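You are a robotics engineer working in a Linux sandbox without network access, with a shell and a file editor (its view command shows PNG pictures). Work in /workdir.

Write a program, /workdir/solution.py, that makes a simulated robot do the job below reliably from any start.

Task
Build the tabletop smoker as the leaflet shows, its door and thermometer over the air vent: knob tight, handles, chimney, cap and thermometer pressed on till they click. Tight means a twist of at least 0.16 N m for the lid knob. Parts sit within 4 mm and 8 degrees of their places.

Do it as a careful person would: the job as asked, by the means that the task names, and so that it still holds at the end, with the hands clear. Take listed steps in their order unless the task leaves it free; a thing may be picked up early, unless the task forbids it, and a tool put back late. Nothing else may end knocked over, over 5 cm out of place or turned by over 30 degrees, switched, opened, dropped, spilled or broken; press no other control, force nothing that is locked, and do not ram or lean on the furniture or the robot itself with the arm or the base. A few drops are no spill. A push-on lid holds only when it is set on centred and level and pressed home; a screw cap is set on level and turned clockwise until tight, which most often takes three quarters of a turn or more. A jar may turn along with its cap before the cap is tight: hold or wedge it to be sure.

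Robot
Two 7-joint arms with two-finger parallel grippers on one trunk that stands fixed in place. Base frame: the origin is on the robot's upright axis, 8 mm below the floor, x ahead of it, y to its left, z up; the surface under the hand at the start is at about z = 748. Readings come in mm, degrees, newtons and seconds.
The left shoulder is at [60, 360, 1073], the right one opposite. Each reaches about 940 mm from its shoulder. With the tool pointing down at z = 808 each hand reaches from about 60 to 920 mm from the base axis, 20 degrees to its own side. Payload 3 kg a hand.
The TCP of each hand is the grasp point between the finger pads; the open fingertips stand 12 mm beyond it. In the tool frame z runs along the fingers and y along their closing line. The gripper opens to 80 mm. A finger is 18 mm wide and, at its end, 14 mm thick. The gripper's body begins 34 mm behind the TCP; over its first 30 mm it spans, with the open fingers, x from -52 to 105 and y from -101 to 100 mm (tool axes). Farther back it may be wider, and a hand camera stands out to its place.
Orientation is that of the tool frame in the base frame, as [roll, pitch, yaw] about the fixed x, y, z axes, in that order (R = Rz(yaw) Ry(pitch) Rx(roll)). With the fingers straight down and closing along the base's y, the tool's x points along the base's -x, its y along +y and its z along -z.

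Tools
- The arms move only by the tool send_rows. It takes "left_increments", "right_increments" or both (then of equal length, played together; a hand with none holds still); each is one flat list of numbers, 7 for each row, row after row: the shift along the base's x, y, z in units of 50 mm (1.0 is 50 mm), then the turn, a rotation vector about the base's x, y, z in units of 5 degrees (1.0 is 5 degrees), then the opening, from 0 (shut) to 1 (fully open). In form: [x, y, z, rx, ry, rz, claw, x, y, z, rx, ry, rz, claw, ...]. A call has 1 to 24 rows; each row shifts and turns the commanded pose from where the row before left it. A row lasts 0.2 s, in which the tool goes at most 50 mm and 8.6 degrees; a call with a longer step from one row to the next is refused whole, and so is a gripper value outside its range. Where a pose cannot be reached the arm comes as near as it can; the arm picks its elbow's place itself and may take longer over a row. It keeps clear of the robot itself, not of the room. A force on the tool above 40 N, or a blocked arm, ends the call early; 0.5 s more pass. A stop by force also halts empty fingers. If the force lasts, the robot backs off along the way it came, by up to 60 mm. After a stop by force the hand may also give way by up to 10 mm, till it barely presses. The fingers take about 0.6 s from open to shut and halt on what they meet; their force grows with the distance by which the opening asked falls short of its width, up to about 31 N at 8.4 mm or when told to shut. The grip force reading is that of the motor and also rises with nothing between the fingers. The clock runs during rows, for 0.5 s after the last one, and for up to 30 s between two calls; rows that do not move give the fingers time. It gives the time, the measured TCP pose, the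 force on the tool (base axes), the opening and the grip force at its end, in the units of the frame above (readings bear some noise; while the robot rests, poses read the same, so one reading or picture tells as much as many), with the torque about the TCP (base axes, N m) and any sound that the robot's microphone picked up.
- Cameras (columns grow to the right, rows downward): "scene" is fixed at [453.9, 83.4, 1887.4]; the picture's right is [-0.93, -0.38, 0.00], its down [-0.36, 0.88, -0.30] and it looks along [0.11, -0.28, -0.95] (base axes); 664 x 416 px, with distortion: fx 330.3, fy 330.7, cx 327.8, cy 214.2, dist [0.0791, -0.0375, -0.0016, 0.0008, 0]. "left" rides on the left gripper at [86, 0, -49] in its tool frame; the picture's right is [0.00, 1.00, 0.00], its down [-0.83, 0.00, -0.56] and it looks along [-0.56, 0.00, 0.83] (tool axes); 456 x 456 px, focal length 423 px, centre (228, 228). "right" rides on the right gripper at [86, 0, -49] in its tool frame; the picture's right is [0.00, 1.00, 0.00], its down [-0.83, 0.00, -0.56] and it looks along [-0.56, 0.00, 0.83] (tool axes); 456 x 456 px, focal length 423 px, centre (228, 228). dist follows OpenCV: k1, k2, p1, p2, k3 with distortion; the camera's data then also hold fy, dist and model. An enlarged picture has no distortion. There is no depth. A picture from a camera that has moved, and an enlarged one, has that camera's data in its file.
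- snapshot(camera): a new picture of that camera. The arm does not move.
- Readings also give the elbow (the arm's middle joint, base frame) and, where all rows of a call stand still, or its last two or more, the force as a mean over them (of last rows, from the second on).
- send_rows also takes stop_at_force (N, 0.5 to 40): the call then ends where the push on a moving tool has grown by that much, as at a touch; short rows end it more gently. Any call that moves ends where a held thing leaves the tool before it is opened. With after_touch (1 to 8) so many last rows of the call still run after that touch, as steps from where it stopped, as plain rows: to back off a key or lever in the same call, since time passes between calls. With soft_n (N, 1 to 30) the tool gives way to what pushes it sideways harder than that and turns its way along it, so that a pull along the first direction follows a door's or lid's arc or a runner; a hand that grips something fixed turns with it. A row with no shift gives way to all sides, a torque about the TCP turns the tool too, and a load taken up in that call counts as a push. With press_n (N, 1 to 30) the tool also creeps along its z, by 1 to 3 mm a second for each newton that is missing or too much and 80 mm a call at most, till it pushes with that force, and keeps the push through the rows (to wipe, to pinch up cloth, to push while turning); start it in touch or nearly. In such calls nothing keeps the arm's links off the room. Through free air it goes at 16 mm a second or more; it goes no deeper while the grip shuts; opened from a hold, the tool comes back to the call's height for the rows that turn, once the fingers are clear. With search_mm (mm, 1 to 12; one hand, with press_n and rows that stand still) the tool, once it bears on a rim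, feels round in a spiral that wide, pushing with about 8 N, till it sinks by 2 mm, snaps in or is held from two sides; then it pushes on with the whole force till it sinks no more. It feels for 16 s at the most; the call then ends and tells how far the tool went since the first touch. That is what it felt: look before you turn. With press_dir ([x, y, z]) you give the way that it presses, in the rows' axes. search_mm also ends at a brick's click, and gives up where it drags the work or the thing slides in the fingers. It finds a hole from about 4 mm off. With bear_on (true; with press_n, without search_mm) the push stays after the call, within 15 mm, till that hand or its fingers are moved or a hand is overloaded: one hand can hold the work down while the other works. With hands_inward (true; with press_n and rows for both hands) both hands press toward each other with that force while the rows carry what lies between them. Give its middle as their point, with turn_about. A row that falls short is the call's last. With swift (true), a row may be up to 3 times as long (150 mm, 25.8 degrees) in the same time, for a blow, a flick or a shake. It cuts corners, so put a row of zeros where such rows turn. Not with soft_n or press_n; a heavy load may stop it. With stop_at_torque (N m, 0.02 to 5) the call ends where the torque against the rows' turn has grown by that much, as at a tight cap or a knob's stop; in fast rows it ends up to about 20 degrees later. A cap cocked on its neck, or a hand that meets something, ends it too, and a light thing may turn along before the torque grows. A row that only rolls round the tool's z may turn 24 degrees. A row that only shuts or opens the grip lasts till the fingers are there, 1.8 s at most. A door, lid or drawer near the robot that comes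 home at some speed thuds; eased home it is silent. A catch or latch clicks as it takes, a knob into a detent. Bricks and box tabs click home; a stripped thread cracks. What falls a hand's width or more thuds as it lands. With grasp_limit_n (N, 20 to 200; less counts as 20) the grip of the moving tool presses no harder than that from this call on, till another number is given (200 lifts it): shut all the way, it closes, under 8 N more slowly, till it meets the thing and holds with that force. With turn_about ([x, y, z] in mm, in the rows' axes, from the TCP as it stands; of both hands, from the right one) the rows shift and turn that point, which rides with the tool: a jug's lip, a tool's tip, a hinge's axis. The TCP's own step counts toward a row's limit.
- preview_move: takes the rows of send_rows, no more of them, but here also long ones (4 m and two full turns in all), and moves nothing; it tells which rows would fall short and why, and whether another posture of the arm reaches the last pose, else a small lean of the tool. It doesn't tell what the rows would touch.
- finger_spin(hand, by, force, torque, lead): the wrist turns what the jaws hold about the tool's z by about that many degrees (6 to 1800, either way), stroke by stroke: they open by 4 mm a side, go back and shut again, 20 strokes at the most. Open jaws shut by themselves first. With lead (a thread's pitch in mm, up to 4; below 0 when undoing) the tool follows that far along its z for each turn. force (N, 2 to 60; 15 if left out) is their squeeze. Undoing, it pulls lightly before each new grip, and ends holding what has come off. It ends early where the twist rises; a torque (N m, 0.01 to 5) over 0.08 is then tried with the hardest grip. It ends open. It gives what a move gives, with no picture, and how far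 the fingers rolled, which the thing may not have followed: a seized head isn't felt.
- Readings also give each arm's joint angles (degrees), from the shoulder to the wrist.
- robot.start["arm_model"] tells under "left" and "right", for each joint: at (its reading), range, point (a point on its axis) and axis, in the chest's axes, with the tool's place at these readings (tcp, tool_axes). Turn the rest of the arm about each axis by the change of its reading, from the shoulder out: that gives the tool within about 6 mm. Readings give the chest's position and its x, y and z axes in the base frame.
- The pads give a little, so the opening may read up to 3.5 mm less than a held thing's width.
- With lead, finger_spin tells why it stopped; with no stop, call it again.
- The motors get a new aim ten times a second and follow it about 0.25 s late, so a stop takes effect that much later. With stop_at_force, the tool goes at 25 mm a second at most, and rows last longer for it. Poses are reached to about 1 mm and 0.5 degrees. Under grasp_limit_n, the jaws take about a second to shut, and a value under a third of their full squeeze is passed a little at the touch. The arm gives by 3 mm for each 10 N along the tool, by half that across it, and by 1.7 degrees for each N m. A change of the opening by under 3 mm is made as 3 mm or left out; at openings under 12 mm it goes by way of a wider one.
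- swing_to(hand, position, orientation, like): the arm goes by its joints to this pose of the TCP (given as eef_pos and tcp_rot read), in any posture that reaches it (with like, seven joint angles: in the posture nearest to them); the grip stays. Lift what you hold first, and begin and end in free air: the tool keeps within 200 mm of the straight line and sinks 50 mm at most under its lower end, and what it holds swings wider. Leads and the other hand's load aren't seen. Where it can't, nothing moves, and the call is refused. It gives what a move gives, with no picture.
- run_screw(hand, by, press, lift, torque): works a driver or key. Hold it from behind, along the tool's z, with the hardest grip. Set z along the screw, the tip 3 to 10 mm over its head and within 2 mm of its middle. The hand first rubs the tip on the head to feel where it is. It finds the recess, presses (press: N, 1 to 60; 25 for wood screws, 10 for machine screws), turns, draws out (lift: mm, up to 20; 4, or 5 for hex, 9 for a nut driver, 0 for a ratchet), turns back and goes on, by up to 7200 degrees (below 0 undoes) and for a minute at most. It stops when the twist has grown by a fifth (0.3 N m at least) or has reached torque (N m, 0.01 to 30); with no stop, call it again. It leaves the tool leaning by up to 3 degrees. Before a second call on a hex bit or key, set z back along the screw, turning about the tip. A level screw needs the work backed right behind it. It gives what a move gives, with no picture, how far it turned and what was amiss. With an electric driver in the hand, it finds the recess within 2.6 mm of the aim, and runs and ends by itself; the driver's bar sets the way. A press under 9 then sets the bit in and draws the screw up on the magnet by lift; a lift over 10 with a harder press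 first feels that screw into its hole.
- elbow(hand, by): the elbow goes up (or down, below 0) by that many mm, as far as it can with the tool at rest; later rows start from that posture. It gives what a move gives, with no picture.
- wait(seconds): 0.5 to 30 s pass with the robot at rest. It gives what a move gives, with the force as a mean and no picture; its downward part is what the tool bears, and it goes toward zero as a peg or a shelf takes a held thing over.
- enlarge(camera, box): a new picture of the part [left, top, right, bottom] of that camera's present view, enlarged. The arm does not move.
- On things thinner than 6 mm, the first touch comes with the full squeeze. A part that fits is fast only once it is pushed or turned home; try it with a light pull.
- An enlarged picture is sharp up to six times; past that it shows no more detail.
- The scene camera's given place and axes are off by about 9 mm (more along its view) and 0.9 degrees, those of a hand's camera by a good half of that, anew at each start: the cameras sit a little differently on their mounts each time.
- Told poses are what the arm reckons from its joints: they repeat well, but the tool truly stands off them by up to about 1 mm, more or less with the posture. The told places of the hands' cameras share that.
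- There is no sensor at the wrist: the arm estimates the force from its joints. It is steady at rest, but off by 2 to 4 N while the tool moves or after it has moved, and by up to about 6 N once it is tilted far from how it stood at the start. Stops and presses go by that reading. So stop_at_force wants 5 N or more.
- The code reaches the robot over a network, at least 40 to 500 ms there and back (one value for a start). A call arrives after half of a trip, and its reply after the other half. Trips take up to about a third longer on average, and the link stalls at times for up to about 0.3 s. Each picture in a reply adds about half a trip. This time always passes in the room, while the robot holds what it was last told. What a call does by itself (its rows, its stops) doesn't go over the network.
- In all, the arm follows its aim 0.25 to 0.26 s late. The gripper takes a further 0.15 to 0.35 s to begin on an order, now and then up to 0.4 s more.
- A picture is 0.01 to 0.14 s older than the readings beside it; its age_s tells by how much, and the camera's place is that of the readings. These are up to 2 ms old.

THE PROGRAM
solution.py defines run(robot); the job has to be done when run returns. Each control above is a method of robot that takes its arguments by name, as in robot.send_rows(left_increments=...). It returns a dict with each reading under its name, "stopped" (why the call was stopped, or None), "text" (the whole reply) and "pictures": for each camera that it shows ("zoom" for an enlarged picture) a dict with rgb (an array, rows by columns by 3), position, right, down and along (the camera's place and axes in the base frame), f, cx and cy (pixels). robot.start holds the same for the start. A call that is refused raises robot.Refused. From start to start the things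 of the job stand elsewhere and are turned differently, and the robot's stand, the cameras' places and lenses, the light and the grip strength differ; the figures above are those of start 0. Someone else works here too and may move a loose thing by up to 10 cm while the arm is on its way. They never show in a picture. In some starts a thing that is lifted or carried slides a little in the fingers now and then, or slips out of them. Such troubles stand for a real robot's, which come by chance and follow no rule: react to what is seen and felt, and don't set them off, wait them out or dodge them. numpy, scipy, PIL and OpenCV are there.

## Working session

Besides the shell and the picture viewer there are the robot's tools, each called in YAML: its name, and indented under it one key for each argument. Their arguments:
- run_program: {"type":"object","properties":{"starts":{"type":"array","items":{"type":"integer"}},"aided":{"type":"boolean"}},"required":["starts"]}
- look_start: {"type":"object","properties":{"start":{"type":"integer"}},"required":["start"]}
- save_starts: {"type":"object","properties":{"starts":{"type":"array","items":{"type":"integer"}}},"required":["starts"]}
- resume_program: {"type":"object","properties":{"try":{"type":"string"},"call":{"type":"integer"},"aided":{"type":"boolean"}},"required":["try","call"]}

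Start 0 reads:
clock: 0.0
left_eef_pos: [485.3, 7.6, 1110.2]
left_tcp_rot: [-180.0, 0.0, 180.0]
left_ft_force: [0.0, 0.0, 0.0]
left_ft_torque: [0.0, 0.0, 0.0]
left_width: 80.0
left_grasp_force: 0.0
left_joint angles: [35.2, -0.8, 4.5, 113.6, 0.1, 67.2, 39.6]
left_elbow: [120.0, 310.0, 1390.0]
right_eef_pos: [407.4, -364.8, 1083.6]
right_tcp_rot: [180.0, 0.0, 180.0]
right_ft_force: [0.0, 0.0, 0.0]
right_ft_torque: [0.0, 0.0, 0.0]
right_width: 80.0
right_grasp_force: 0.1
right_joint angles: [-0.8, -37.0, 0.0, 151.5, 0.0, 65.5, -0.8]
right_elbow: [-63.9, -358.1, 1375.1]
chest position: [-0.0, -0.1, 1073.1]
chest axes: [[1.0, 0.0003, 0.0], [-0.0003, 1.0, 0.0], [0.0, 0.0, 1.0]]
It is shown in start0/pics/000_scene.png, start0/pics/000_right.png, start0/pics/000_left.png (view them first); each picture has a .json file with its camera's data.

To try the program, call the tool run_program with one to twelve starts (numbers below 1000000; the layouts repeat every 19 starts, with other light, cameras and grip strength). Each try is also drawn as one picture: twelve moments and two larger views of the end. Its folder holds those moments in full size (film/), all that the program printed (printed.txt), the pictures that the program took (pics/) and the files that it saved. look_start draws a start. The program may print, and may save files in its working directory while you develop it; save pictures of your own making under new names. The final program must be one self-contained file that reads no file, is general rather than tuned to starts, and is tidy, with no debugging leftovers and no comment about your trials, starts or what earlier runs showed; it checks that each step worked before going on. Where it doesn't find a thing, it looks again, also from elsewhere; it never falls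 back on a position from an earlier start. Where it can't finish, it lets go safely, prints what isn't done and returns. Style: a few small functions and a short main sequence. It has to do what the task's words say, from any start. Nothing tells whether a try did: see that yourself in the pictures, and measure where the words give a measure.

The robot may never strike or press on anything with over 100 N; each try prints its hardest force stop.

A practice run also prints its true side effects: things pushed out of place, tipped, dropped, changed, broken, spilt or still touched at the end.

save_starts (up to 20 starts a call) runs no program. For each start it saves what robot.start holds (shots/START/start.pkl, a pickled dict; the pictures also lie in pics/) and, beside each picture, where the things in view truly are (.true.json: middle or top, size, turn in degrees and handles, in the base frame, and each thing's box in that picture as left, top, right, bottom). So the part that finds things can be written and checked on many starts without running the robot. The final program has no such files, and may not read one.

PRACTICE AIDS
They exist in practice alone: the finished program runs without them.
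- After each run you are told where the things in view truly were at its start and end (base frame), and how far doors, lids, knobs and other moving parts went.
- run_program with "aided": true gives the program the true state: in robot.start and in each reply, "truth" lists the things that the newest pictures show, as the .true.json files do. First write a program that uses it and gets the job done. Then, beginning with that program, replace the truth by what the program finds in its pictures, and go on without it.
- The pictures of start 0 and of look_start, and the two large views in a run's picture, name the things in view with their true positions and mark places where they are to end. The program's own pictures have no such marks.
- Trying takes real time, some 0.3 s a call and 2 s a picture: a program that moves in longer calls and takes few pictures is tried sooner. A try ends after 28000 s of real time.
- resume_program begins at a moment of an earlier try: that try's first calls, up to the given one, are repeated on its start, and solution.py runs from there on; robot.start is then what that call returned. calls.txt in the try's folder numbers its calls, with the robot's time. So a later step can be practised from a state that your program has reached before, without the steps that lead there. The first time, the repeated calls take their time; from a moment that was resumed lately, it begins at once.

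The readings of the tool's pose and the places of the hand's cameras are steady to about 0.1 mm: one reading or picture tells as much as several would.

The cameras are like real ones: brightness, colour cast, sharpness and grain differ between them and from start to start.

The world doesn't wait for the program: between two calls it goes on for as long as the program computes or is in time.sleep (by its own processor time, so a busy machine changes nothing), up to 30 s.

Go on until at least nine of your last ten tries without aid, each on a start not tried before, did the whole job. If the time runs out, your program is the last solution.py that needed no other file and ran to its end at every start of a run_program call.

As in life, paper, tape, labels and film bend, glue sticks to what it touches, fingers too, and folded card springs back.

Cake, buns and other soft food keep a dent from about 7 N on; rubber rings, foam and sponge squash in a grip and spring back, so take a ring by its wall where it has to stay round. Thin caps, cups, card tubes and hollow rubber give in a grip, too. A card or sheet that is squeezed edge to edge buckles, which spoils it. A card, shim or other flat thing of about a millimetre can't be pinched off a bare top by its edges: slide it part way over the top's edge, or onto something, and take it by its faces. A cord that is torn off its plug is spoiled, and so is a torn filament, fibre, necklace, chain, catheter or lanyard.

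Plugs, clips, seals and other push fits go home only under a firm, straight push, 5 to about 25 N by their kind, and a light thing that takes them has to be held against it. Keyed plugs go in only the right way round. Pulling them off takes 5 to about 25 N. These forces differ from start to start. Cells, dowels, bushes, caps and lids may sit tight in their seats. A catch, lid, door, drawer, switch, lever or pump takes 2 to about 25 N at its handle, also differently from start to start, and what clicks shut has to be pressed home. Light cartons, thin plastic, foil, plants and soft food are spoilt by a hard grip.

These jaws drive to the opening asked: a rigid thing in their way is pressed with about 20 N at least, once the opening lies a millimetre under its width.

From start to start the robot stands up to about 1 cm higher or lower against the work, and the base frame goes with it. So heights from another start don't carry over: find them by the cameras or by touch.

```bash
cd /workdir; ls -laR . | head -50; cat start0/pics/*.json; nproc; free -g; python3 -c "import cv2,numpy,scipy;print(cv2.__version__,numpy.__version__,scipy.__version__)"
```

```text
.:
total 16
drwxr-xr-x  4 agent agent 4096 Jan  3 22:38 .
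drwxr-xr-x 22 root  root  4096 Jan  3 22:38 ..
drwxr-xr-x  2 agent agent 4096 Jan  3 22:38 pics
drwxr-xr-x  3 agent agent 4096 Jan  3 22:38 start0

./pics:
total 8
drwxr-xr-x 2 agent agent 4096 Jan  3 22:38 .
drwxr-xr-x 4 agent agent 4096 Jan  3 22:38 ..

./start0:
total 12
drwxr-xr-x 3 agent agent 4096 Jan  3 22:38 .
drwxr-xr-x 4 agent agent 4096 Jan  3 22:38 ..
drwxr-xr-x 2 agent agent 4096 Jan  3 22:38 pics

./start0/pics:
total 996
drwxr-xr-x 2 agent agent   4096 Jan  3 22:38 .
drwxr-xr-x 3 agent agent   4096 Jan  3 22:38 ..
-rw-r--r-- 1 agent agent    190 Jan  1  1970 000_left.json
-rw-r--r-- 1 agent agent 278601 Jan  1  1970 000_left.png
-rw-r--r-- 1 agent agent    193 Jan  1  1970 000_right.json
-rw-r--r-- 1 agent agent 289233 Jan  1  1970 000_right.png
-rw-r--r-- 1 agent agent    275 Jan  1  1970 000_scene.json
-rw-r--r-- 1 agent agent 425877 Jan  1  1970 000_scene.png
{"position": [399.4, 6.9, 1158.7], "right": [-0.0015, 1.0, -0.0023], "down": [0.827, 0.0026, 0.5621], "along": [0.5621, -0.001, -0.827], "f": 422.8, "cx": 228.0, "cy": 228.0, "age_s": 0.045}{"position": [321.6, -365.7, 1133.2], "right": [-0.0006, 1.0, -0.0016], "down": [0.827, 0.0014, 0.5623], "along": [0.5623, -0.001, -0.827], "f": 422.8, "cx": 228.0, "cy": 228.0, "age_s": 0.045}{"position": [453.9, 83.4, 1887.4], "right": [-0.9265, -0.3763, 0.0], "down": [-0.3585, 0.8826, -0.3042], "along": [0.1145, -0.2819, -0.9526], "f": 330.3, "cx": 327.8, "cy": 214.2, "fy": 330.7, "dist": [0.0791, -0.0375, -0.0016, 0.0008, 0], "model": "radial", "age_s": 0.042}2
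               total        used        free      shared  buff/cache   available
Mem:               3           0           3           0           0           3
Swap:              0           0           0
4.12.0 2.3.5 1.16.1
```

View /workdir/start0/pics/000_scene.png

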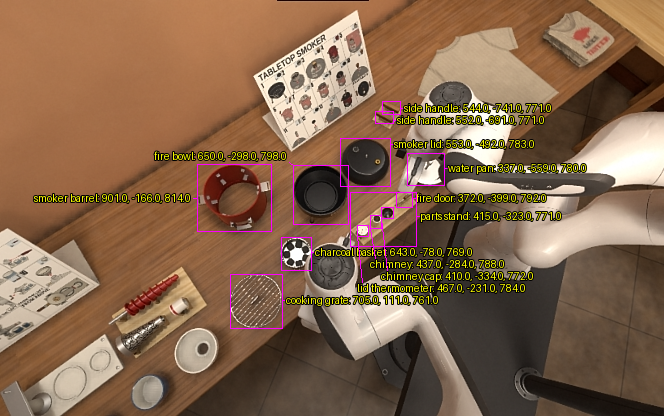

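View /workdir/start0/pics/000_right.png

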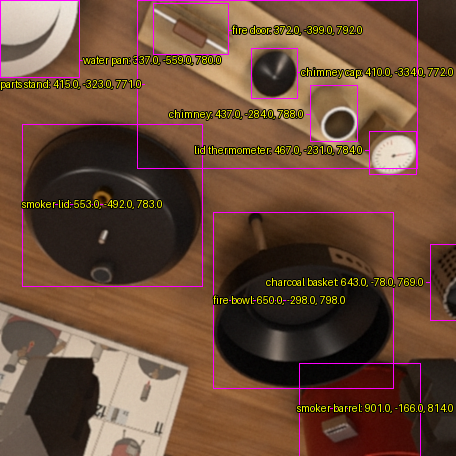

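View /workdir/start0/pics/000_left.png

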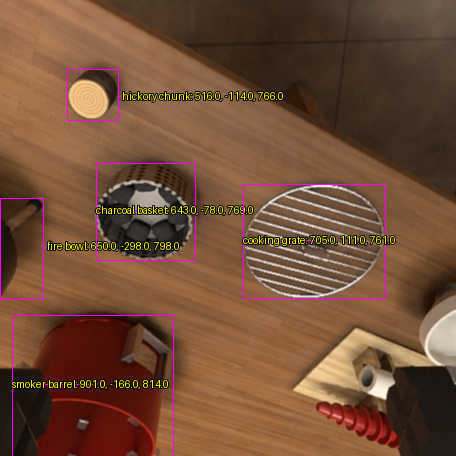

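save_starts:
  starts: [0,1,2,3,4,5,6,7,8,9,10,11,12,13,14,15,16,17,18]

```text
shots/0: start.pkl, pics/000_scene.true.json, pics/000_right.true.json, pics/000_left.true.json
shots/1: start.pkl, pics/000_scene.true.json, pics/000_right.true.json, pics/000_left.true.json
shots/2: start.pkl, pics/000_scene.true.json, pics/000_right.true.json, pics/000_left.true.json
shots/3: start.pkl, pics/000_scene.true.json, pics/000_right.true.json, pics/000_left.true.json
shots/4: start.pkl, pics/000_scene.true.json, pics/000_right.true.json, pics/000_left.true.json
shots/5: start.pkl, pics/000_scene.true.json, pics/000_right.true.json, pics/000_left.true.json
shots/6: start.pkl, pics/000_scene.true.json, pics/000_right.true.json, pics/000_left.true.json
shots/7: start.pkl, pics/000_scene.true.json, pics/000_right.true.json, pics/000_left.true.json
shots/8: start.pkl, pics/000_scene.true.json, pics/000_right.true.json, pics/000_left.true.json
shots/9: start.pkl, pics/000_scene.true.json, pics/000_right.true.json, pics/000_left.true.json
shots/10: start.pkl, pics/000_scene.true.json, pics/000_right.true.json, pics/000_left.true.json
shots/11: start.pkl, pics/000_scene.true.json, pics/000_right.true.json, pics/000_left.true.json
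shots/12: start.pkl, pics/000_scene.true.json, pics/000_right.true.json, pics/000_left.true.json
shots/13: start.pkl, pics/000_scene.true.json, pics/000_right.true.json, pics/000_left.true.json
shots/14: start.pkl, pics/000_scene.true.json, pics/000_right.true.json, pics/000_left.true.json
shots/15: start.pkl, pics/000_scene.true.json, pics/000_right.true.json, pics/000_left.true.json
shots/16: start.pkl, pics/000_scene.true.json, pics/000_right.true.json, pics/000_left.true.json
shots/17: start.pkl, pics/000_scene.true.json, pics/000_right.true.json, pics/000_left.true.json
shots/18: start.pkl, pics/000_scene.true.json, pics/000_right.true.json, pics/000_left.true.json
```

```bash
cd /workdir; cat > solution.py <<'E'
import numpy as np
def run(robot):
    print({k:v for k,v in robot.start.items() if k not in ('pictures',)})
    for box in ([240,0,390,160],[250,10,330,90],[300,10,380,90],[260,70,340,150],[300,50,380,130],[190,155,280,245],[280,150,360,230],[330,90,420,200],[340,170,430,260],[220,225,330,335],[390,130,460,200]):
        r=robot.enlarge(camera='scene',box=box)
        print({k:(v if k!='pictures' else {c:{a:(b if a!='rgb' else b.shape) for a,b in p.items()} for c,p in v.items()}) for k,v in r.items() if k!='truth'})
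E
```

```text
(no output)
```

run_program:
  starts: [0]
  aided: true

```text
start 0: the program ran to its end; ended at 3 s after 11 calls; force stops 0; side effects: none; picture: runs/002_start0/film.png
truly, at the start (base frame, mm): fire bowl middle [650.0, -298.0, 798.0], turned -119.0 degrees; charcoal basket middle [643.0, -78.0, 769.0], turned -129.0 degrees; hickory chunk middle [516.0, -114.0, 766.0], turned -111.0 degrees; smoker barrel middle [901.0, -166.0, 814.0], turned -144.0 degrees; fire door middle [372.0, -399.0, 792.0], turned -119.0 degrees; water pan middle [337.0, -559.0, 780.0], turned -125.0 degrees; cooking grate middle [705.0, 111.0, 761.0], turned -109.0 degrees; smoker lid middle [553.0, -492.0, 783.0], turned -100.0 degrees; side handle middle [552.0, -691.0, 771.0], turned -99.0 degrees; side handle middle [544.0, -741.0, 771.0], turned -99.0 degrees; chimney middle [437.0, -284.0, 788.0], turned -119.0 degrees; chimney cap middle [410.0, -334.0, 772.0], turned -119.0 degrees; lid thermometer middle [467.0, -231.0, 784.0], turned -119.0 degrees; parts stand middle [415.0, -323.0, 771.0], turned -119.0 degrees
truly, at the end (base frame, mm): fire bowl middle [650.0, -298.0, 798.0], turned -119.0 degrees; charcoal basket middle [643.0, -78.0, 769.0], turned -129.0 degrees; hickory chunk middle [516.0, -114.0, 766.0], turned -111.0 degrees; smoker barrel middle [901.0, -166.0, 814.0], turned -144.0 degrees; fire door middle [372.0, -399.0, 792.0], turned -119.0 degrees; water pan middle [337.0, -559.0, 780.0], turned -125.0 degrees; cooking grate middle [705.0, 111.0, 761.0], turned -109.0 degrees; smoker lid middle [553.0, -492.0, 783.0], turned -100.0 degrees; side handle middle [552.0, -691.0, 771.0], turned -99.0 degrees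; side handle middle [544.0, -741.0, 771.0], turned -99.0 degrees; chimney middle [437.0, -284.0, 788.0], turned -119.0 degrees; chimney cap middle [410.0, -334.0, 772.0], turned -119.0 degrees; lid thermometer middle [467.0, -231.0, 784.0], turned -119.0 degrees; parts stand middle [415.0, -323.0, 771.0], turned -119.0 degrees
 'cy': 861.1, 'age_s': 0.023, 'rgb': (415, 664, 3)}}}
{'stopped': None, 'text': '4.63 times; it has an f, cx and cy of its own', '4.63 times; it has an f, cx and cy of its own': '', 'pictures': {'zoom': {'position': array([ 453.9,   83.4, 1887.4]), 'right': array([-0.9265, -0.3763,  0.    ]), 'down': array([-0.3585,  0.8826, -0.3042]), 'along': array([ 0.1145, -0.2819, -0.9526]), 'f': 1530.9, 'cx': 758.0, 'cy': 272.6, 'age_s': 0.05, 'rgb': (415, 664, 3)}}}
{'stopped': None, 'text': '5.21 times; it has an f, cx and cy of its own', '5.21 times; it has an f, cx and cy of its own': '', 'pictures': {'zoom': {'position': array([ 453.9,   83.4, 1887.4]), 'right': array([-0.9265, -0.3763,  0.    ]), 'down': array([-0.3585,  0.8826, -0.3042]), 'along': array([ 0.1145, -0.2819, -0.9526]), 'f': 1721.5, 'cx': 372.5, 'cy': 332.8, 'age_s': 0.054, 'rgb': (415, 664, 3)}}}
{'stopped': None, 'text': '3.83 times; it has an f, cx and cy of its own', '3.83 times; it has an f, cx and cy of its own': '', 'pictures': {'zoom': {'position': array([ 453.9,   83.4, 1887.4]), 'right': array([-0.9265, -0.3763,  0.    ]), 'down': array([-0.3585,  0.8826, -0.3042]), 'along': array([ 0.1145, -0.2819, -0.9526]), 'f': 1263.5, 'cx': 152.6, 'cy': 468.7, 'age_s': 0.025, 'rgb': (415, 664, 3)}}}
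{'stopped': None, 'text': '4.62 times; it has an f, cx and cy of its own', '4.62 times; it has an f, cx and cy of its own': '', 'pictures': {'zoom': {'position': array([ 453.9,   83.4, 1887.4]), 'right': array([-0.9265, -0.3763,  0.    ]), 'down': array([-0.3585,  0.8826, -0.3042]), 'along': array([ 0.1145, -0.2819, -0.9526]), 'f': 1526.8, 'cx': 69.3, 'cy': 203.5, 'age_s': 0.029, 'rgb': (415, 664, 3)}}}
{'stopped': None, 'text': '3.81 times; it has an f, cx and cy of its own', '3.81 times; it has an f, cx and cy of its own': '', 'pictures': {'zoom': {'position': array([ 453.9,   83.4, 1887.4]), 'right': array([-0.9265, -0.3763,  0.    ]), 'down': array([-0.3585,  0.8826, -0.3042]), 'along': array([ 0.1145, -0.2819, -0.9526]), 'f': 1258.9, 'cx': 531.7, 'cy': -41.2, 'age_s': 0.05, 'rgb': (415, 664, 3)}}}
{'stopped': None, 'text': '5.97 times; it has an f, cx and cy of its own', '5.97 times; it has an f, cx and cy of its own': '', 'pictures': {'zoom': {'position': array([ 453.9,   83.4, 1887.4]), 'right': array([-0.9265, -0.3763,  0.    ]), 'down': array([-0.3585,  0.8826, -0.3042]), 'along': array([ 0.1145, -0.2819, -0.9526]), 'f': 1973.0, 'cx': -242.2, 'cy': 498.0, 'age_s': 0.041, 'rgb': (415, 664, 3)}}}
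```

```bash
cd /workdir; ls -R runs/002_start0 | head -60; head -c 9000 runs/002_start0/printed.txt; echo; cat shots/0/pics/000_scene.true.json
```

```text
runs/002_start0:
calls.txt
film
film.png
pics
printed.txt
solution.py

runs/002_start0/film:
00_0s.png
01_0s.png
02_0s.png
03_0s.png
04_0s.png
05_0s.png
06_3s.png
07_3s.png
08_3s.png
09_3s.png
10_3s.png
11_3s.png

runs/002_start0/pics:
000_left.json
000_left.png
000_right.json
000_right.png
000_scene.json
000_scene.png
001_zoom.json
001_zoom.png
002_zoom.json
002_zoom.png
003_zoom.json
003_zoom.png
004_zoom.json
004_zoom.png
005_zoom.json
005_zoom.png
006_zoom.json
006_zoom.png
007_zoom.json
007_zoom.png
008_zoom.json
008_zoom.png
009_zoom.json
009_zoom.png
010_zoom.json
010_zoom.png
011_zoom.json
011_zoom.png
{'stopped': None, 'text': 'clock: 0.0\nleft_eef_pos: [485.3, 7.6, 1110.2]\nleft_tcp_rot: [-180.0, 0.0, 180.0]\nleft_ft_force: [0.0, 0.0, 0.0]\nleft_ft_torque: [0.0, 0.0, 0.0]\nleft_width: 80.0\nleft_grasp_force: 0.0\nleft_joint angles: [35.2, -0.8, 4.5, 113.6, 0.1, 67.2, 39.6]\nleft_elbow: [120.0, 310.0, 1390.0]\nright_eef_pos: [407.4, -364.8, 1083.6]\nright_tcp_rot: [180.0, 0.0, 180.0]\nright_ft_force: [0.0, 0.0, 0.0]\nright_ft_torque: [0.0, 0.0, 0.0]\nright_width: 80.0\nright_grasp_force: 0.1\nright_joint angles: [-0.8, -37.0, 0.0, 151.5, 0.0, 65.5, -0.8]\nright_elbow: [-63.9, -358.1, 1375.1]\nchest position: [-0.0, -0.1, 1073.1]\nchest axes: [[1.0, 0.0003, 0.0], [-0.0003, 1.0, 0.0], [0.0, 0.0, 1.0]]', 'clock': 0.0, 'left_eef_pos': [485.3, 7.6, 1110.2], 'left_tcp_rot': [-180.0, 0.0, 180.0], 'left_ft_force': [0.0, 0.0, 0.0], 'left_ft_torque': [0.0, 0.0, 0.0], 'left_width': 80.0, 'left_grasp_force': 0.0, 'left_joint angles': [35.2, -0.8, 4.5, 113.6, 0.1, 67.2, 39.6], 'left_elbow': [120.0, 310.0, 1390.0], 'right_eef_pos':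 [407.4, -364.8, 1083.6], 'right_tcp_rot': [180.0, 0.0, 180.0], 'right_ft_force': [0.0, 0.0, 0.0], 'right_ft_torque': [0.0, 0.0, 0.0], 'right_width': 80.0, 'right_grasp_force': 0.1, 'right_joint angles': [-0.8, -37.0, 0.0, 151.5, 0.0, 65.5, -0.8], 'right_elbow': [-63.9, -358.1, 1375.1], 'chest position': [-0.0, -0.1, 1073.1], 'chest axes': [[1.0, 0.0003, 0.0], [-0.0003, 1.0, 0.0], [0.0, 0.0, 1.0]], 'truth': [{'name': 'fire bowl', 'centre': [650.0, -298.0, 798.0], 'size': [179.0, 186.0, 101.0], 'yaw': -119.0, 'tilt': 0, 'foot_top_z': [748.0, 848.0]}, {'name': 'charcoal basket', 'centre': [643.0, -78.0, 769.0], 'size': [100.0, 100.0, 42.0], 'yaw': -129.0, 'tilt': 0, 'foot_top_z': [748.0, 790.0]}, {'name': 'hickory chunk', 'centre': [516.0, -114.0, 766.0], 'size': [37.0, 37.0, 36.0], 'yaw': -111.0, 'tilt': 0, 'foot_top_z': [748.0, 784.0]}, {'name': 'smoker barrel', 'centre': [901.0, -166.0, 814.0], 'size': [238.0, 194.0, 132.0], 'yaw': -144.0, 'tilt': 0, 'foot_top_z': [748.0, 880.0]}, {'name': 'fire door', 'centre': [372.0, -399.0, 792.0], 'size': [60.0, 9.0, 68.0], 'yaw': -119.0, 'tilt': 3, 'foot_top_z': [758.0, 826.0]}, {'name': 'water pan', 'centre': [337.0, -559.0, 780.0], 'size': [147.0, 147.0, 64.0], 'yaw': -125.0, 'tilt': 0, 'foot_top_z': [748.0, 812.0]}, {'name': 'cooking grate', 'centre': [705.0, 111.0, 761.0], 'size': [169.0, 169.0, 26.0], 'yaw': -109.0, 'tilt': 0, 'foot_top_z': [748.0, 774.0]}, {'name': 'smoker lid', 'centre': [553.0, -492.0, 783.0], 'size': [182.0, 182.0, 70.0], 'yaw': -100.0, 'tilt': 0, 'foot_top_z': [748.0, 818.0]}, {'name': 'side handle', 'centre': [552.0, -691.0, 771.0], 'size': [16.0, 70.0, 31.0], 'yaw': -99.0, 'tilt': 0, 'foot_top_z': [755.0, 786.0]}, {'name': 'side handle', 'centre': [544.0, -741.0, 771.0], 'size': [16.0, 70.0, 31.0], 'yaw':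 -99.0, 'tilt': 0, 'foot_top_z': [755.0, 786.0]}, {'name': 'chimney', 'centre': [437.0, -284.0, 788.0], 'size': [27.0, 27.0, 60.0], 'yaw': -119.0, 'tilt': 0, 'foot_top_z': [758.0, 818.0]}, {'name': 'chimney cap', 'centre': [410.0, -334.0, 772.0], 'size': [38.0, 38.0, 28.0], 'yaw': -119.0, 'tilt': 0, 'foot_top_z': [758.0, 786.0]}, {'name': 'lid thermometer', 'centre': [467.0, -231.0, 784.0], 'size': [36.0, 36.0, 52.0], 'yaw': -119.0, 'tilt': 2, 'foot_top_z': [758.0, 811.0]}, {'name': 'parts stand', 'centre': [415.0, -323.0, 771.0], 'size': [250.0, 70.0, 46.0], 'yaw': -119.0, 'tilt': 0, 'foot_top_z': [748.0, 794.0]}], 'arm_model': {'left': {'at': [35.17, -0.76, 4.48, 113.57, 0.07, 67.16, 39.64], 'range': [[-164.0, 164.0], [-99.0, 99.0], [-164.0, 164.0], [6.0, 174.0], [-164.0, 164.0], [-33.0, 179.0], [-209.0, 119.0]], 'point': [[60.0, 360.0, 0.0], [60.0, 360.0, 0.0], [56.6, 362.4, 316.0], [120.1, 309.8, 317.1], [417.3, 63.6, 244.2], [417.3, 63.6, 244.2], [485.1, 7.4, 137.2]], 'axis': [[0.0, 0.0, -1.0], [0.5759, 0.8175, 0.0], [0.0108, -0.0076, -0.9999], [0.638, 0.77, 0.001], [-0.71, 0.5878, 0.3878], [0.6377, 0.7703, -0.0001], [-0.0002, 0.0003, 1.0]], 'slides': [False, False, False, False, False, False, False], 'tcp': [485.2, 7.4, 37.2], 'tool_axes': [[-1.0, -0.0005, -0.0002], [-0.0004, 1.0, -0.0003], [0.0002, -0.0003, -1.0]]}, 'right': {'at': [-0.8, -37.03, -0.03, 151.54, 0.0, 65.47, -0.82], 'range': [[-164.0, 164.0], [-99.0, 99.0], [-164.0, 164.0], [6.0, 174.0], [-164.0, 164.0], [-33.0, 179.0], [-209.0, 119.0]], 'point': [[60.0, -360.0, 0.0], [60.0, -360.0, 0.0], [-130.3, -357.3, 252.3], [-64.4, -358.3, 302.0], [319.2, -363.8, 217.8], [319.2, -363.8, 217.8], [407.2, -365.0, 110.8]], 'axis': [[0.0, 0.0, 1.0], [0.014, 0.9999, 0.0], [-0.6022, 0.0084, 0.7983], [0.0143, 0.9999,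 0.0003], [0.9098, -0.0129, -0.4148], [0.0143, 0.9999, 0.0002], [0.0004, 0.0002, -1.0]], 'slides': [False, False, False, False, False, False, False], 'tcp': [407.2, -365.0, 10.8], 'tool_axes': [[-1.0, 0.0001, -0.0004], [0.0001, 1.0, 0.0002], [0.0004, 0.0002, -1.0]]}}}
{'stopped': None, 'text': '2.69 times; it has an f, cx and cy of its own', '2.69 times; it has an f, cx and cy of its own': '', 'pictures': {'zoom': {'position': array([ 453.9,   83.4, 1887.4]), 'right': array([-0.9265, -0.3763,  0.    ]), 'down': array([-0.3585,  0.8826, -0.3042]), 'along': array([ 0.1145, -0.2819, -0.9526]), 'f': 889.3, 'cx': 366.0, 'cy': 559.5, 'age_s': 0.036, 'rgb': (415, 664, 3)}}}
{'stopped': None, 'text': '5.42 times; it has an f, cx and cy of its own', '5.42 times; it has an f, cx and cy of its own': '', 'pictures': {'zoom': {'position': array([ 453.9,   83.4, 1887.4]), 'right': array([-0.9265, -0.3763,  0.    ]), 'down': array([-0.3585,  0.8826, -0.3042]), 'along': array([ 0.1145, -0.2819, -0.9526]), 'f': 1791.6, 'cx': 534.2, 'cy': 1077.5, 'age_s': 0.05, 'rgb': (415, 664, 3)}}}
{'stopped': None, 'text': '5.44 times; it has an f, cx and cy of its own', '5.44 times; it has an f, cx and cy of its own': '', 'pictures': {'zoom': {'position': array([ 453.9,   83.4, 1887.4]), 'right': array([-0.9265, -0.3763,  0.    ]), 'down': array([-0.3585,  0.8826, -0.3042]), 'along': array([ 0.1145, -0.2819, -0.9526]), 'f': 1797.3, 'cx': 266.6, 'cy': 1080.9, 'age_s': 0.051, 'rgb': (415, 664, 3)}}}
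{'stopped': None, 'text': '5.31 times; it has an f, cx and cy of its own', '5.31 times; it has an f, cx and cy of its own': '', 'pictures': {'zoom': {'position': array([ 453.9,   83.4, 1887.4]), 'right': array([-0.9265, -0.3763,  0.    ]), 'down': array([-0.3585,  0.8826, -0.3042]), 'along': array([ 0.1145, -0.2819, -0.9526]), 'f': 1755.0, 'cx': 478.7, 'cy': 753.4, 'age_s': 0.052, 'rgb': (415, 664, 3)}}}
{'stopped': None, 'text': '5.35 times; it has an f, cx and cy of its own', '5.35 times; it has an f, cx and cy of its own': '', 'pictures': {'zoom': {'position': array([ 453.9,   83.4, 1887.4]), 'right': array([-0.9265, -0.3763,  0.    ]), 'down': array([-0.3585,  0.8826, -0.3042]), 'along': array([ 0.1145, -0.2819, -0.9526]), 'f': 1767.6, 'cx': 267.3, 'cy': 861.1, 'age_s': 0.023, 'rgb': (415, 664, 3)}}}
{'stopped': None, 'text': '4.63 times; it has an f, cx and cy of its own', '4.63 times; it has an f, cx and cy of its own': '', 'pictures': {'zoom': {'position': array([ 453.9,   83.4, 1887.4]), 'right': array([-0.9265, -0.3763,  0.    ]), 'down': array([-0.3585,  0.8826, -0.3042]), 'along': array([ 0.1145, -0.2819, -0.9526]), 'f': 1530.9, 'cx': 758.0, 'cy': 272.6, 'age_s': 0.05, 'rgb': (415, 664, 3)}}}
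{'stopped': None, 'text': '5.21 times; it has an f, cx and cy of its own', '5.21 times; it has an f, cx and cy of its own': '', 'pictures': {'zoom': {'position': array([ 453.9,   83.4, 1887.4]), 'right': array([-0.9265, -0.3763,  0.    ]), 'down': array([-0.3585,  0.8826, -0.3042]), 'along': array([ 0.1145, -0.2819, -0.9526]), 'f': 1721.5, 'cx': 372.5, 'cy': 332.8, 'age_s': 0.054, 'rgb': (415, 664, 3)}}}
{'stopped': None, 'text': '3.83 times; it has an f, cx and cy of its own', '3.83 times; it has an f, cx and cy of its own': '', 'pictures': {'zoom': {'position': array([ 453.9,   83.4, 1887.4]), 'right': array([-0.9265, -0.3763,  0.    ]), 'down': array([-0.3585,  0.8826, -0.3042]), 'along': array([ 0.1145, -0.2819, -0.9526]), 'f': 1263.5, 'cx': 152.6, 'cy': 468.7, 'age_s': 0.025, 'rgb': (415, 664, 3)}}}
{'stopped': None, 'text': '4.62 times; it has an f, cx and cy of its own', '4.62 times; it has an f, cx and cy of its own': '', 'pictures': {'zoom': {'position': array([ 453.9,   83.4, 1887.4]), 'right': array([-0.9265, -0.3763,  0.    ]), 'down': array([-0.3585,  0.8826, -0.3042]), 'along': array([ 0.1145, -0.2819, -0.9526]), 'f': 1526.8, 'cx': 69.3, 'cy': 203.5, 'age_s': 0.029, 'rgb': (415, 664, 3)}}}
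{'stopped': None, 'text': '3.81 times; it has an f, cx and cy of its own', '3.81 times; it has an f, cx and cy of its own': '', 'pictures': {'zoom': {'position': array([ 453.9,   83.4, 1887.4]), 'right': array([-0.9265, -0.3763,  0.    ]), 'down': array([-0.3585,  0.8826, -0.3042]), 'along': array([ 0.1145, -0.2819, -0.9526]), 'f': 1258.9, 'cx': 531.7, 'cy': -41.2, 'age_s': 0.05, 'rgb': (415, 664, 3)}}}
{'stopped': No
{"time_s": 0.0, "things": [{"name": "fire bowl", "centre": [650.0, -298.0, 798.0], "size": [179.0, 186.0, 101.0], "yaw": -119.0, "tilt": 0, "foot_top_z": [748.0, 848.0], "box": [293, 165, 348, 224]}, {"name": "charcoal basket", "centre": [643.0, -78.0, 769.0], "size": [100.0, 100.0, 42.0], "yaw": -129.0, "tilt": 0, "foot_top_z": [748.0, 790.0], "box": [281, 237, 311, 270]}, {"name": "hickory chunk", "centre": [516.0, -114.0, 766.0], "size": [37.0, 37.0, 36.0], "yaw": -111.0, "tilt": 0, "foot_top_z": [748.0, 784.0]}, {"name": "smoker barrel", "centre": [901.0, -166.0, 814.0], "size": [238.0, 194.0, 132.0], "yaw": -144.0, "tilt": 0, "foot_top_z": [748.0, 880.0], "box": [197, 164, 271, 231]}, {"name": "fire door", "centre": [372.0, -399.0, 792.0], "size": [60.0, 9.0, 68.0], "yaw": -119.0, "tilt": 3, "foot_top_z": [758.0, 826.0], "box": [396, 192, 412, 207]}, {"name": "water pan", "centre": [337.0, -559.0, 780.0], "size": [147.0, 147.0, 64.0], "yaw": -125.0, "tilt": 0, "foot_top_z": [748.0, 812.0], "box": [407, 153, 444, 185]}, {"name": "cooking grate", "centre": [705.0, 111.0, 761.0], "size": [169.0, 169.0, 26.0], "yaw": -109.0, "tilt": 0, "foot_top_z": [748.0, 774.0], "box": [230, 274, 282, 328]}, {"name": "smoker lid", "centre": [553.0, -492.0, 783.0], "size": [182.0, 182.0, 70.0], "yaw": -100.0, "tilt": 0, "foot_top_z": [748.0, 818.0], "box": [340, 138, 390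, 186]}, {"name": "side handle", "centre": [552.0, -691.0, 771.0], "size": [16.0, 70.0, 31.0], "yaw": -99.0, "tilt": 0, "foot_top_z": [755.0, 786.0], "box": [375, 111, 393, 123]}, {"name": "side handle", "centre": [544.0, -741.0, 771.0], "size": [16.0, 70.0, 31.0], "yaw": -99.0, "tilt": 0, "foot_top_z": [755.0, 786.0], "box": [382, 101, 400, 114]}, {"name": "chimney", "centre": [437.0, -284.0, 788.0], "size": [27.0, 27.0, 60.0], "yaw": -119.0, "tilt": 0, "foot_top_z": [758.0, 818.0], "box": [370, 215, 381, 228]}, {"name": "chimney cap", "centre": [410.0, -334.0, 772.0], "size": [38.0, 38.0, 28.0], "yaw": -119.0, "tilt": 0, "foot_top_z": [758.0, 786.0], "box": [381, 207, 393, 218]}, {"name": "lid thermometer", "centre": [467.0, -231.0, 784.0], "size": [36.0, 36.0, 52.0], "yaw": -119.0, "tilt": 2, "foot_top_z": [758.0, 811.0], "box": [357, 225, 368, 236]}, {"name": "parts stand", "centre": [415.0, -323.0, 771.0], "size": [250.0, 70.0, 46.0], "yaw": -119.0, "tilt": 0, "foot_top_z": [748.0, 794.0], "box": [350, 192, 416, 246]}]}
```

View /workdir/runs/002_start0/film.png

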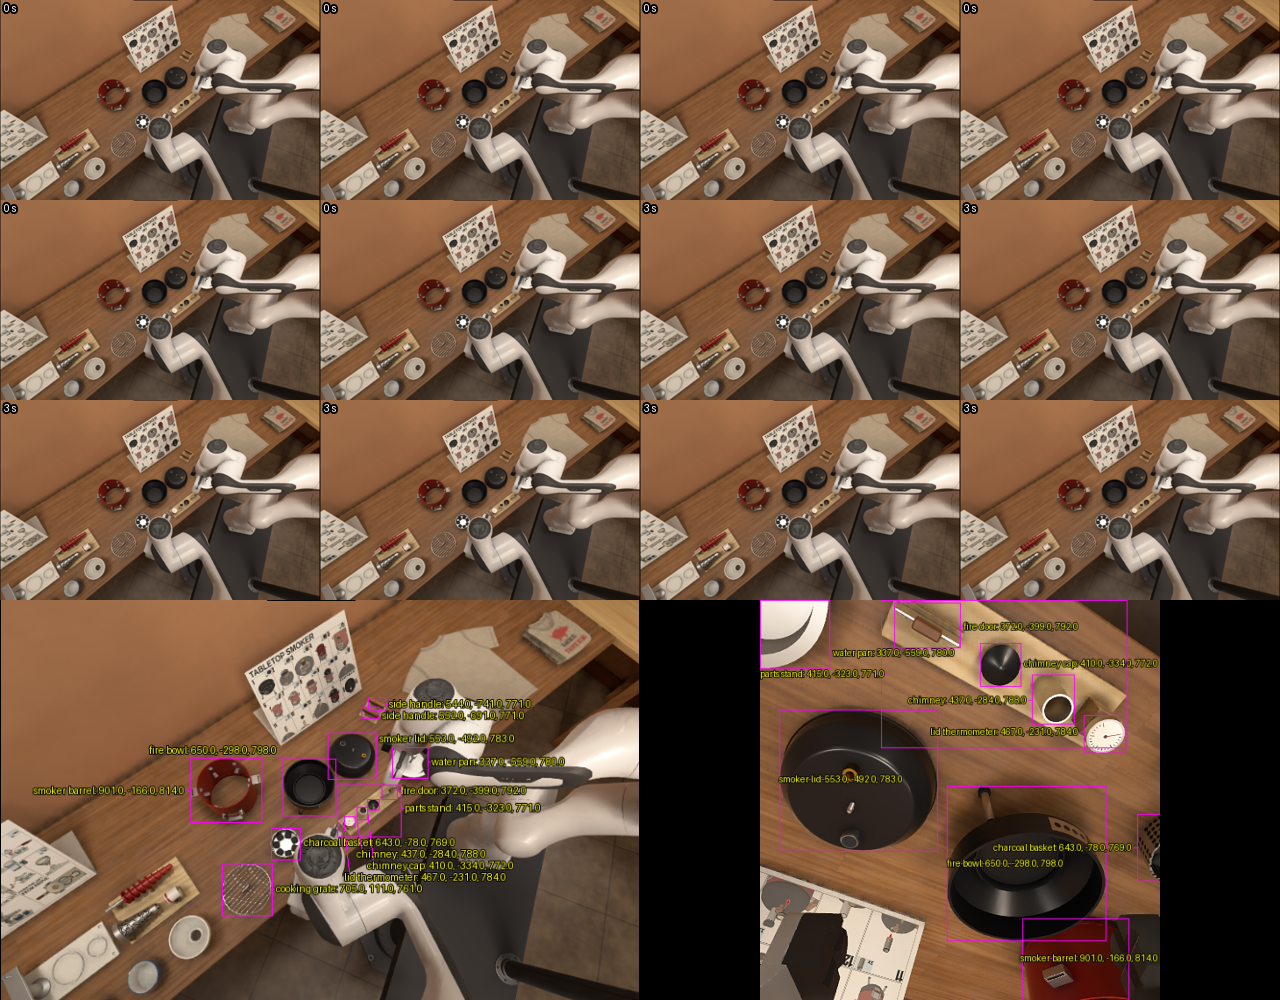

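```bash
cd /workdir; cat > mont.py <<'E'
import sys,cv2,numpy as np
def mont(files,out,cols=2,scale=1.0):
    ims=[cv2.imread(f) if isinstance(f,str) else f for f in files]
    ims=[cv2.resize(i,None,fx=scale,fy=scale,interpolation=cv2.INTER_AREA if scale<1 else cv2.INTER_CUBIC) for i in ims]
    h=max(i.shape[0] for i in ims);w=max(i.shape[1] for i in ims)
    rows=(len(ims)+cols-1)//cols
    M=np.zeros((rows*h,cols*w,3),np.uint8)
    for k,i in enumerate(ims):
        M[k//cols*h:k//cols*h+i.shape[0],k%cols*w:k%cols*w+i.shape[1]]=i
    cv2.imwrite(out,M)
if __name__=='__main__':
    mont(sys.argv[4:],sys.argv[1],int(sys.argv[2]),float(sys.argv[3]))
E
P=runs/002_start0/pics; python3 mont.py pics/a.png 2 1.2 $P/00{2,3,4,5}_zoom.png; python3 mont.py pics/b.png 2 1 $P/0{06,07,08,09,10,11}_zoom.png
```

```text
(no output)
```

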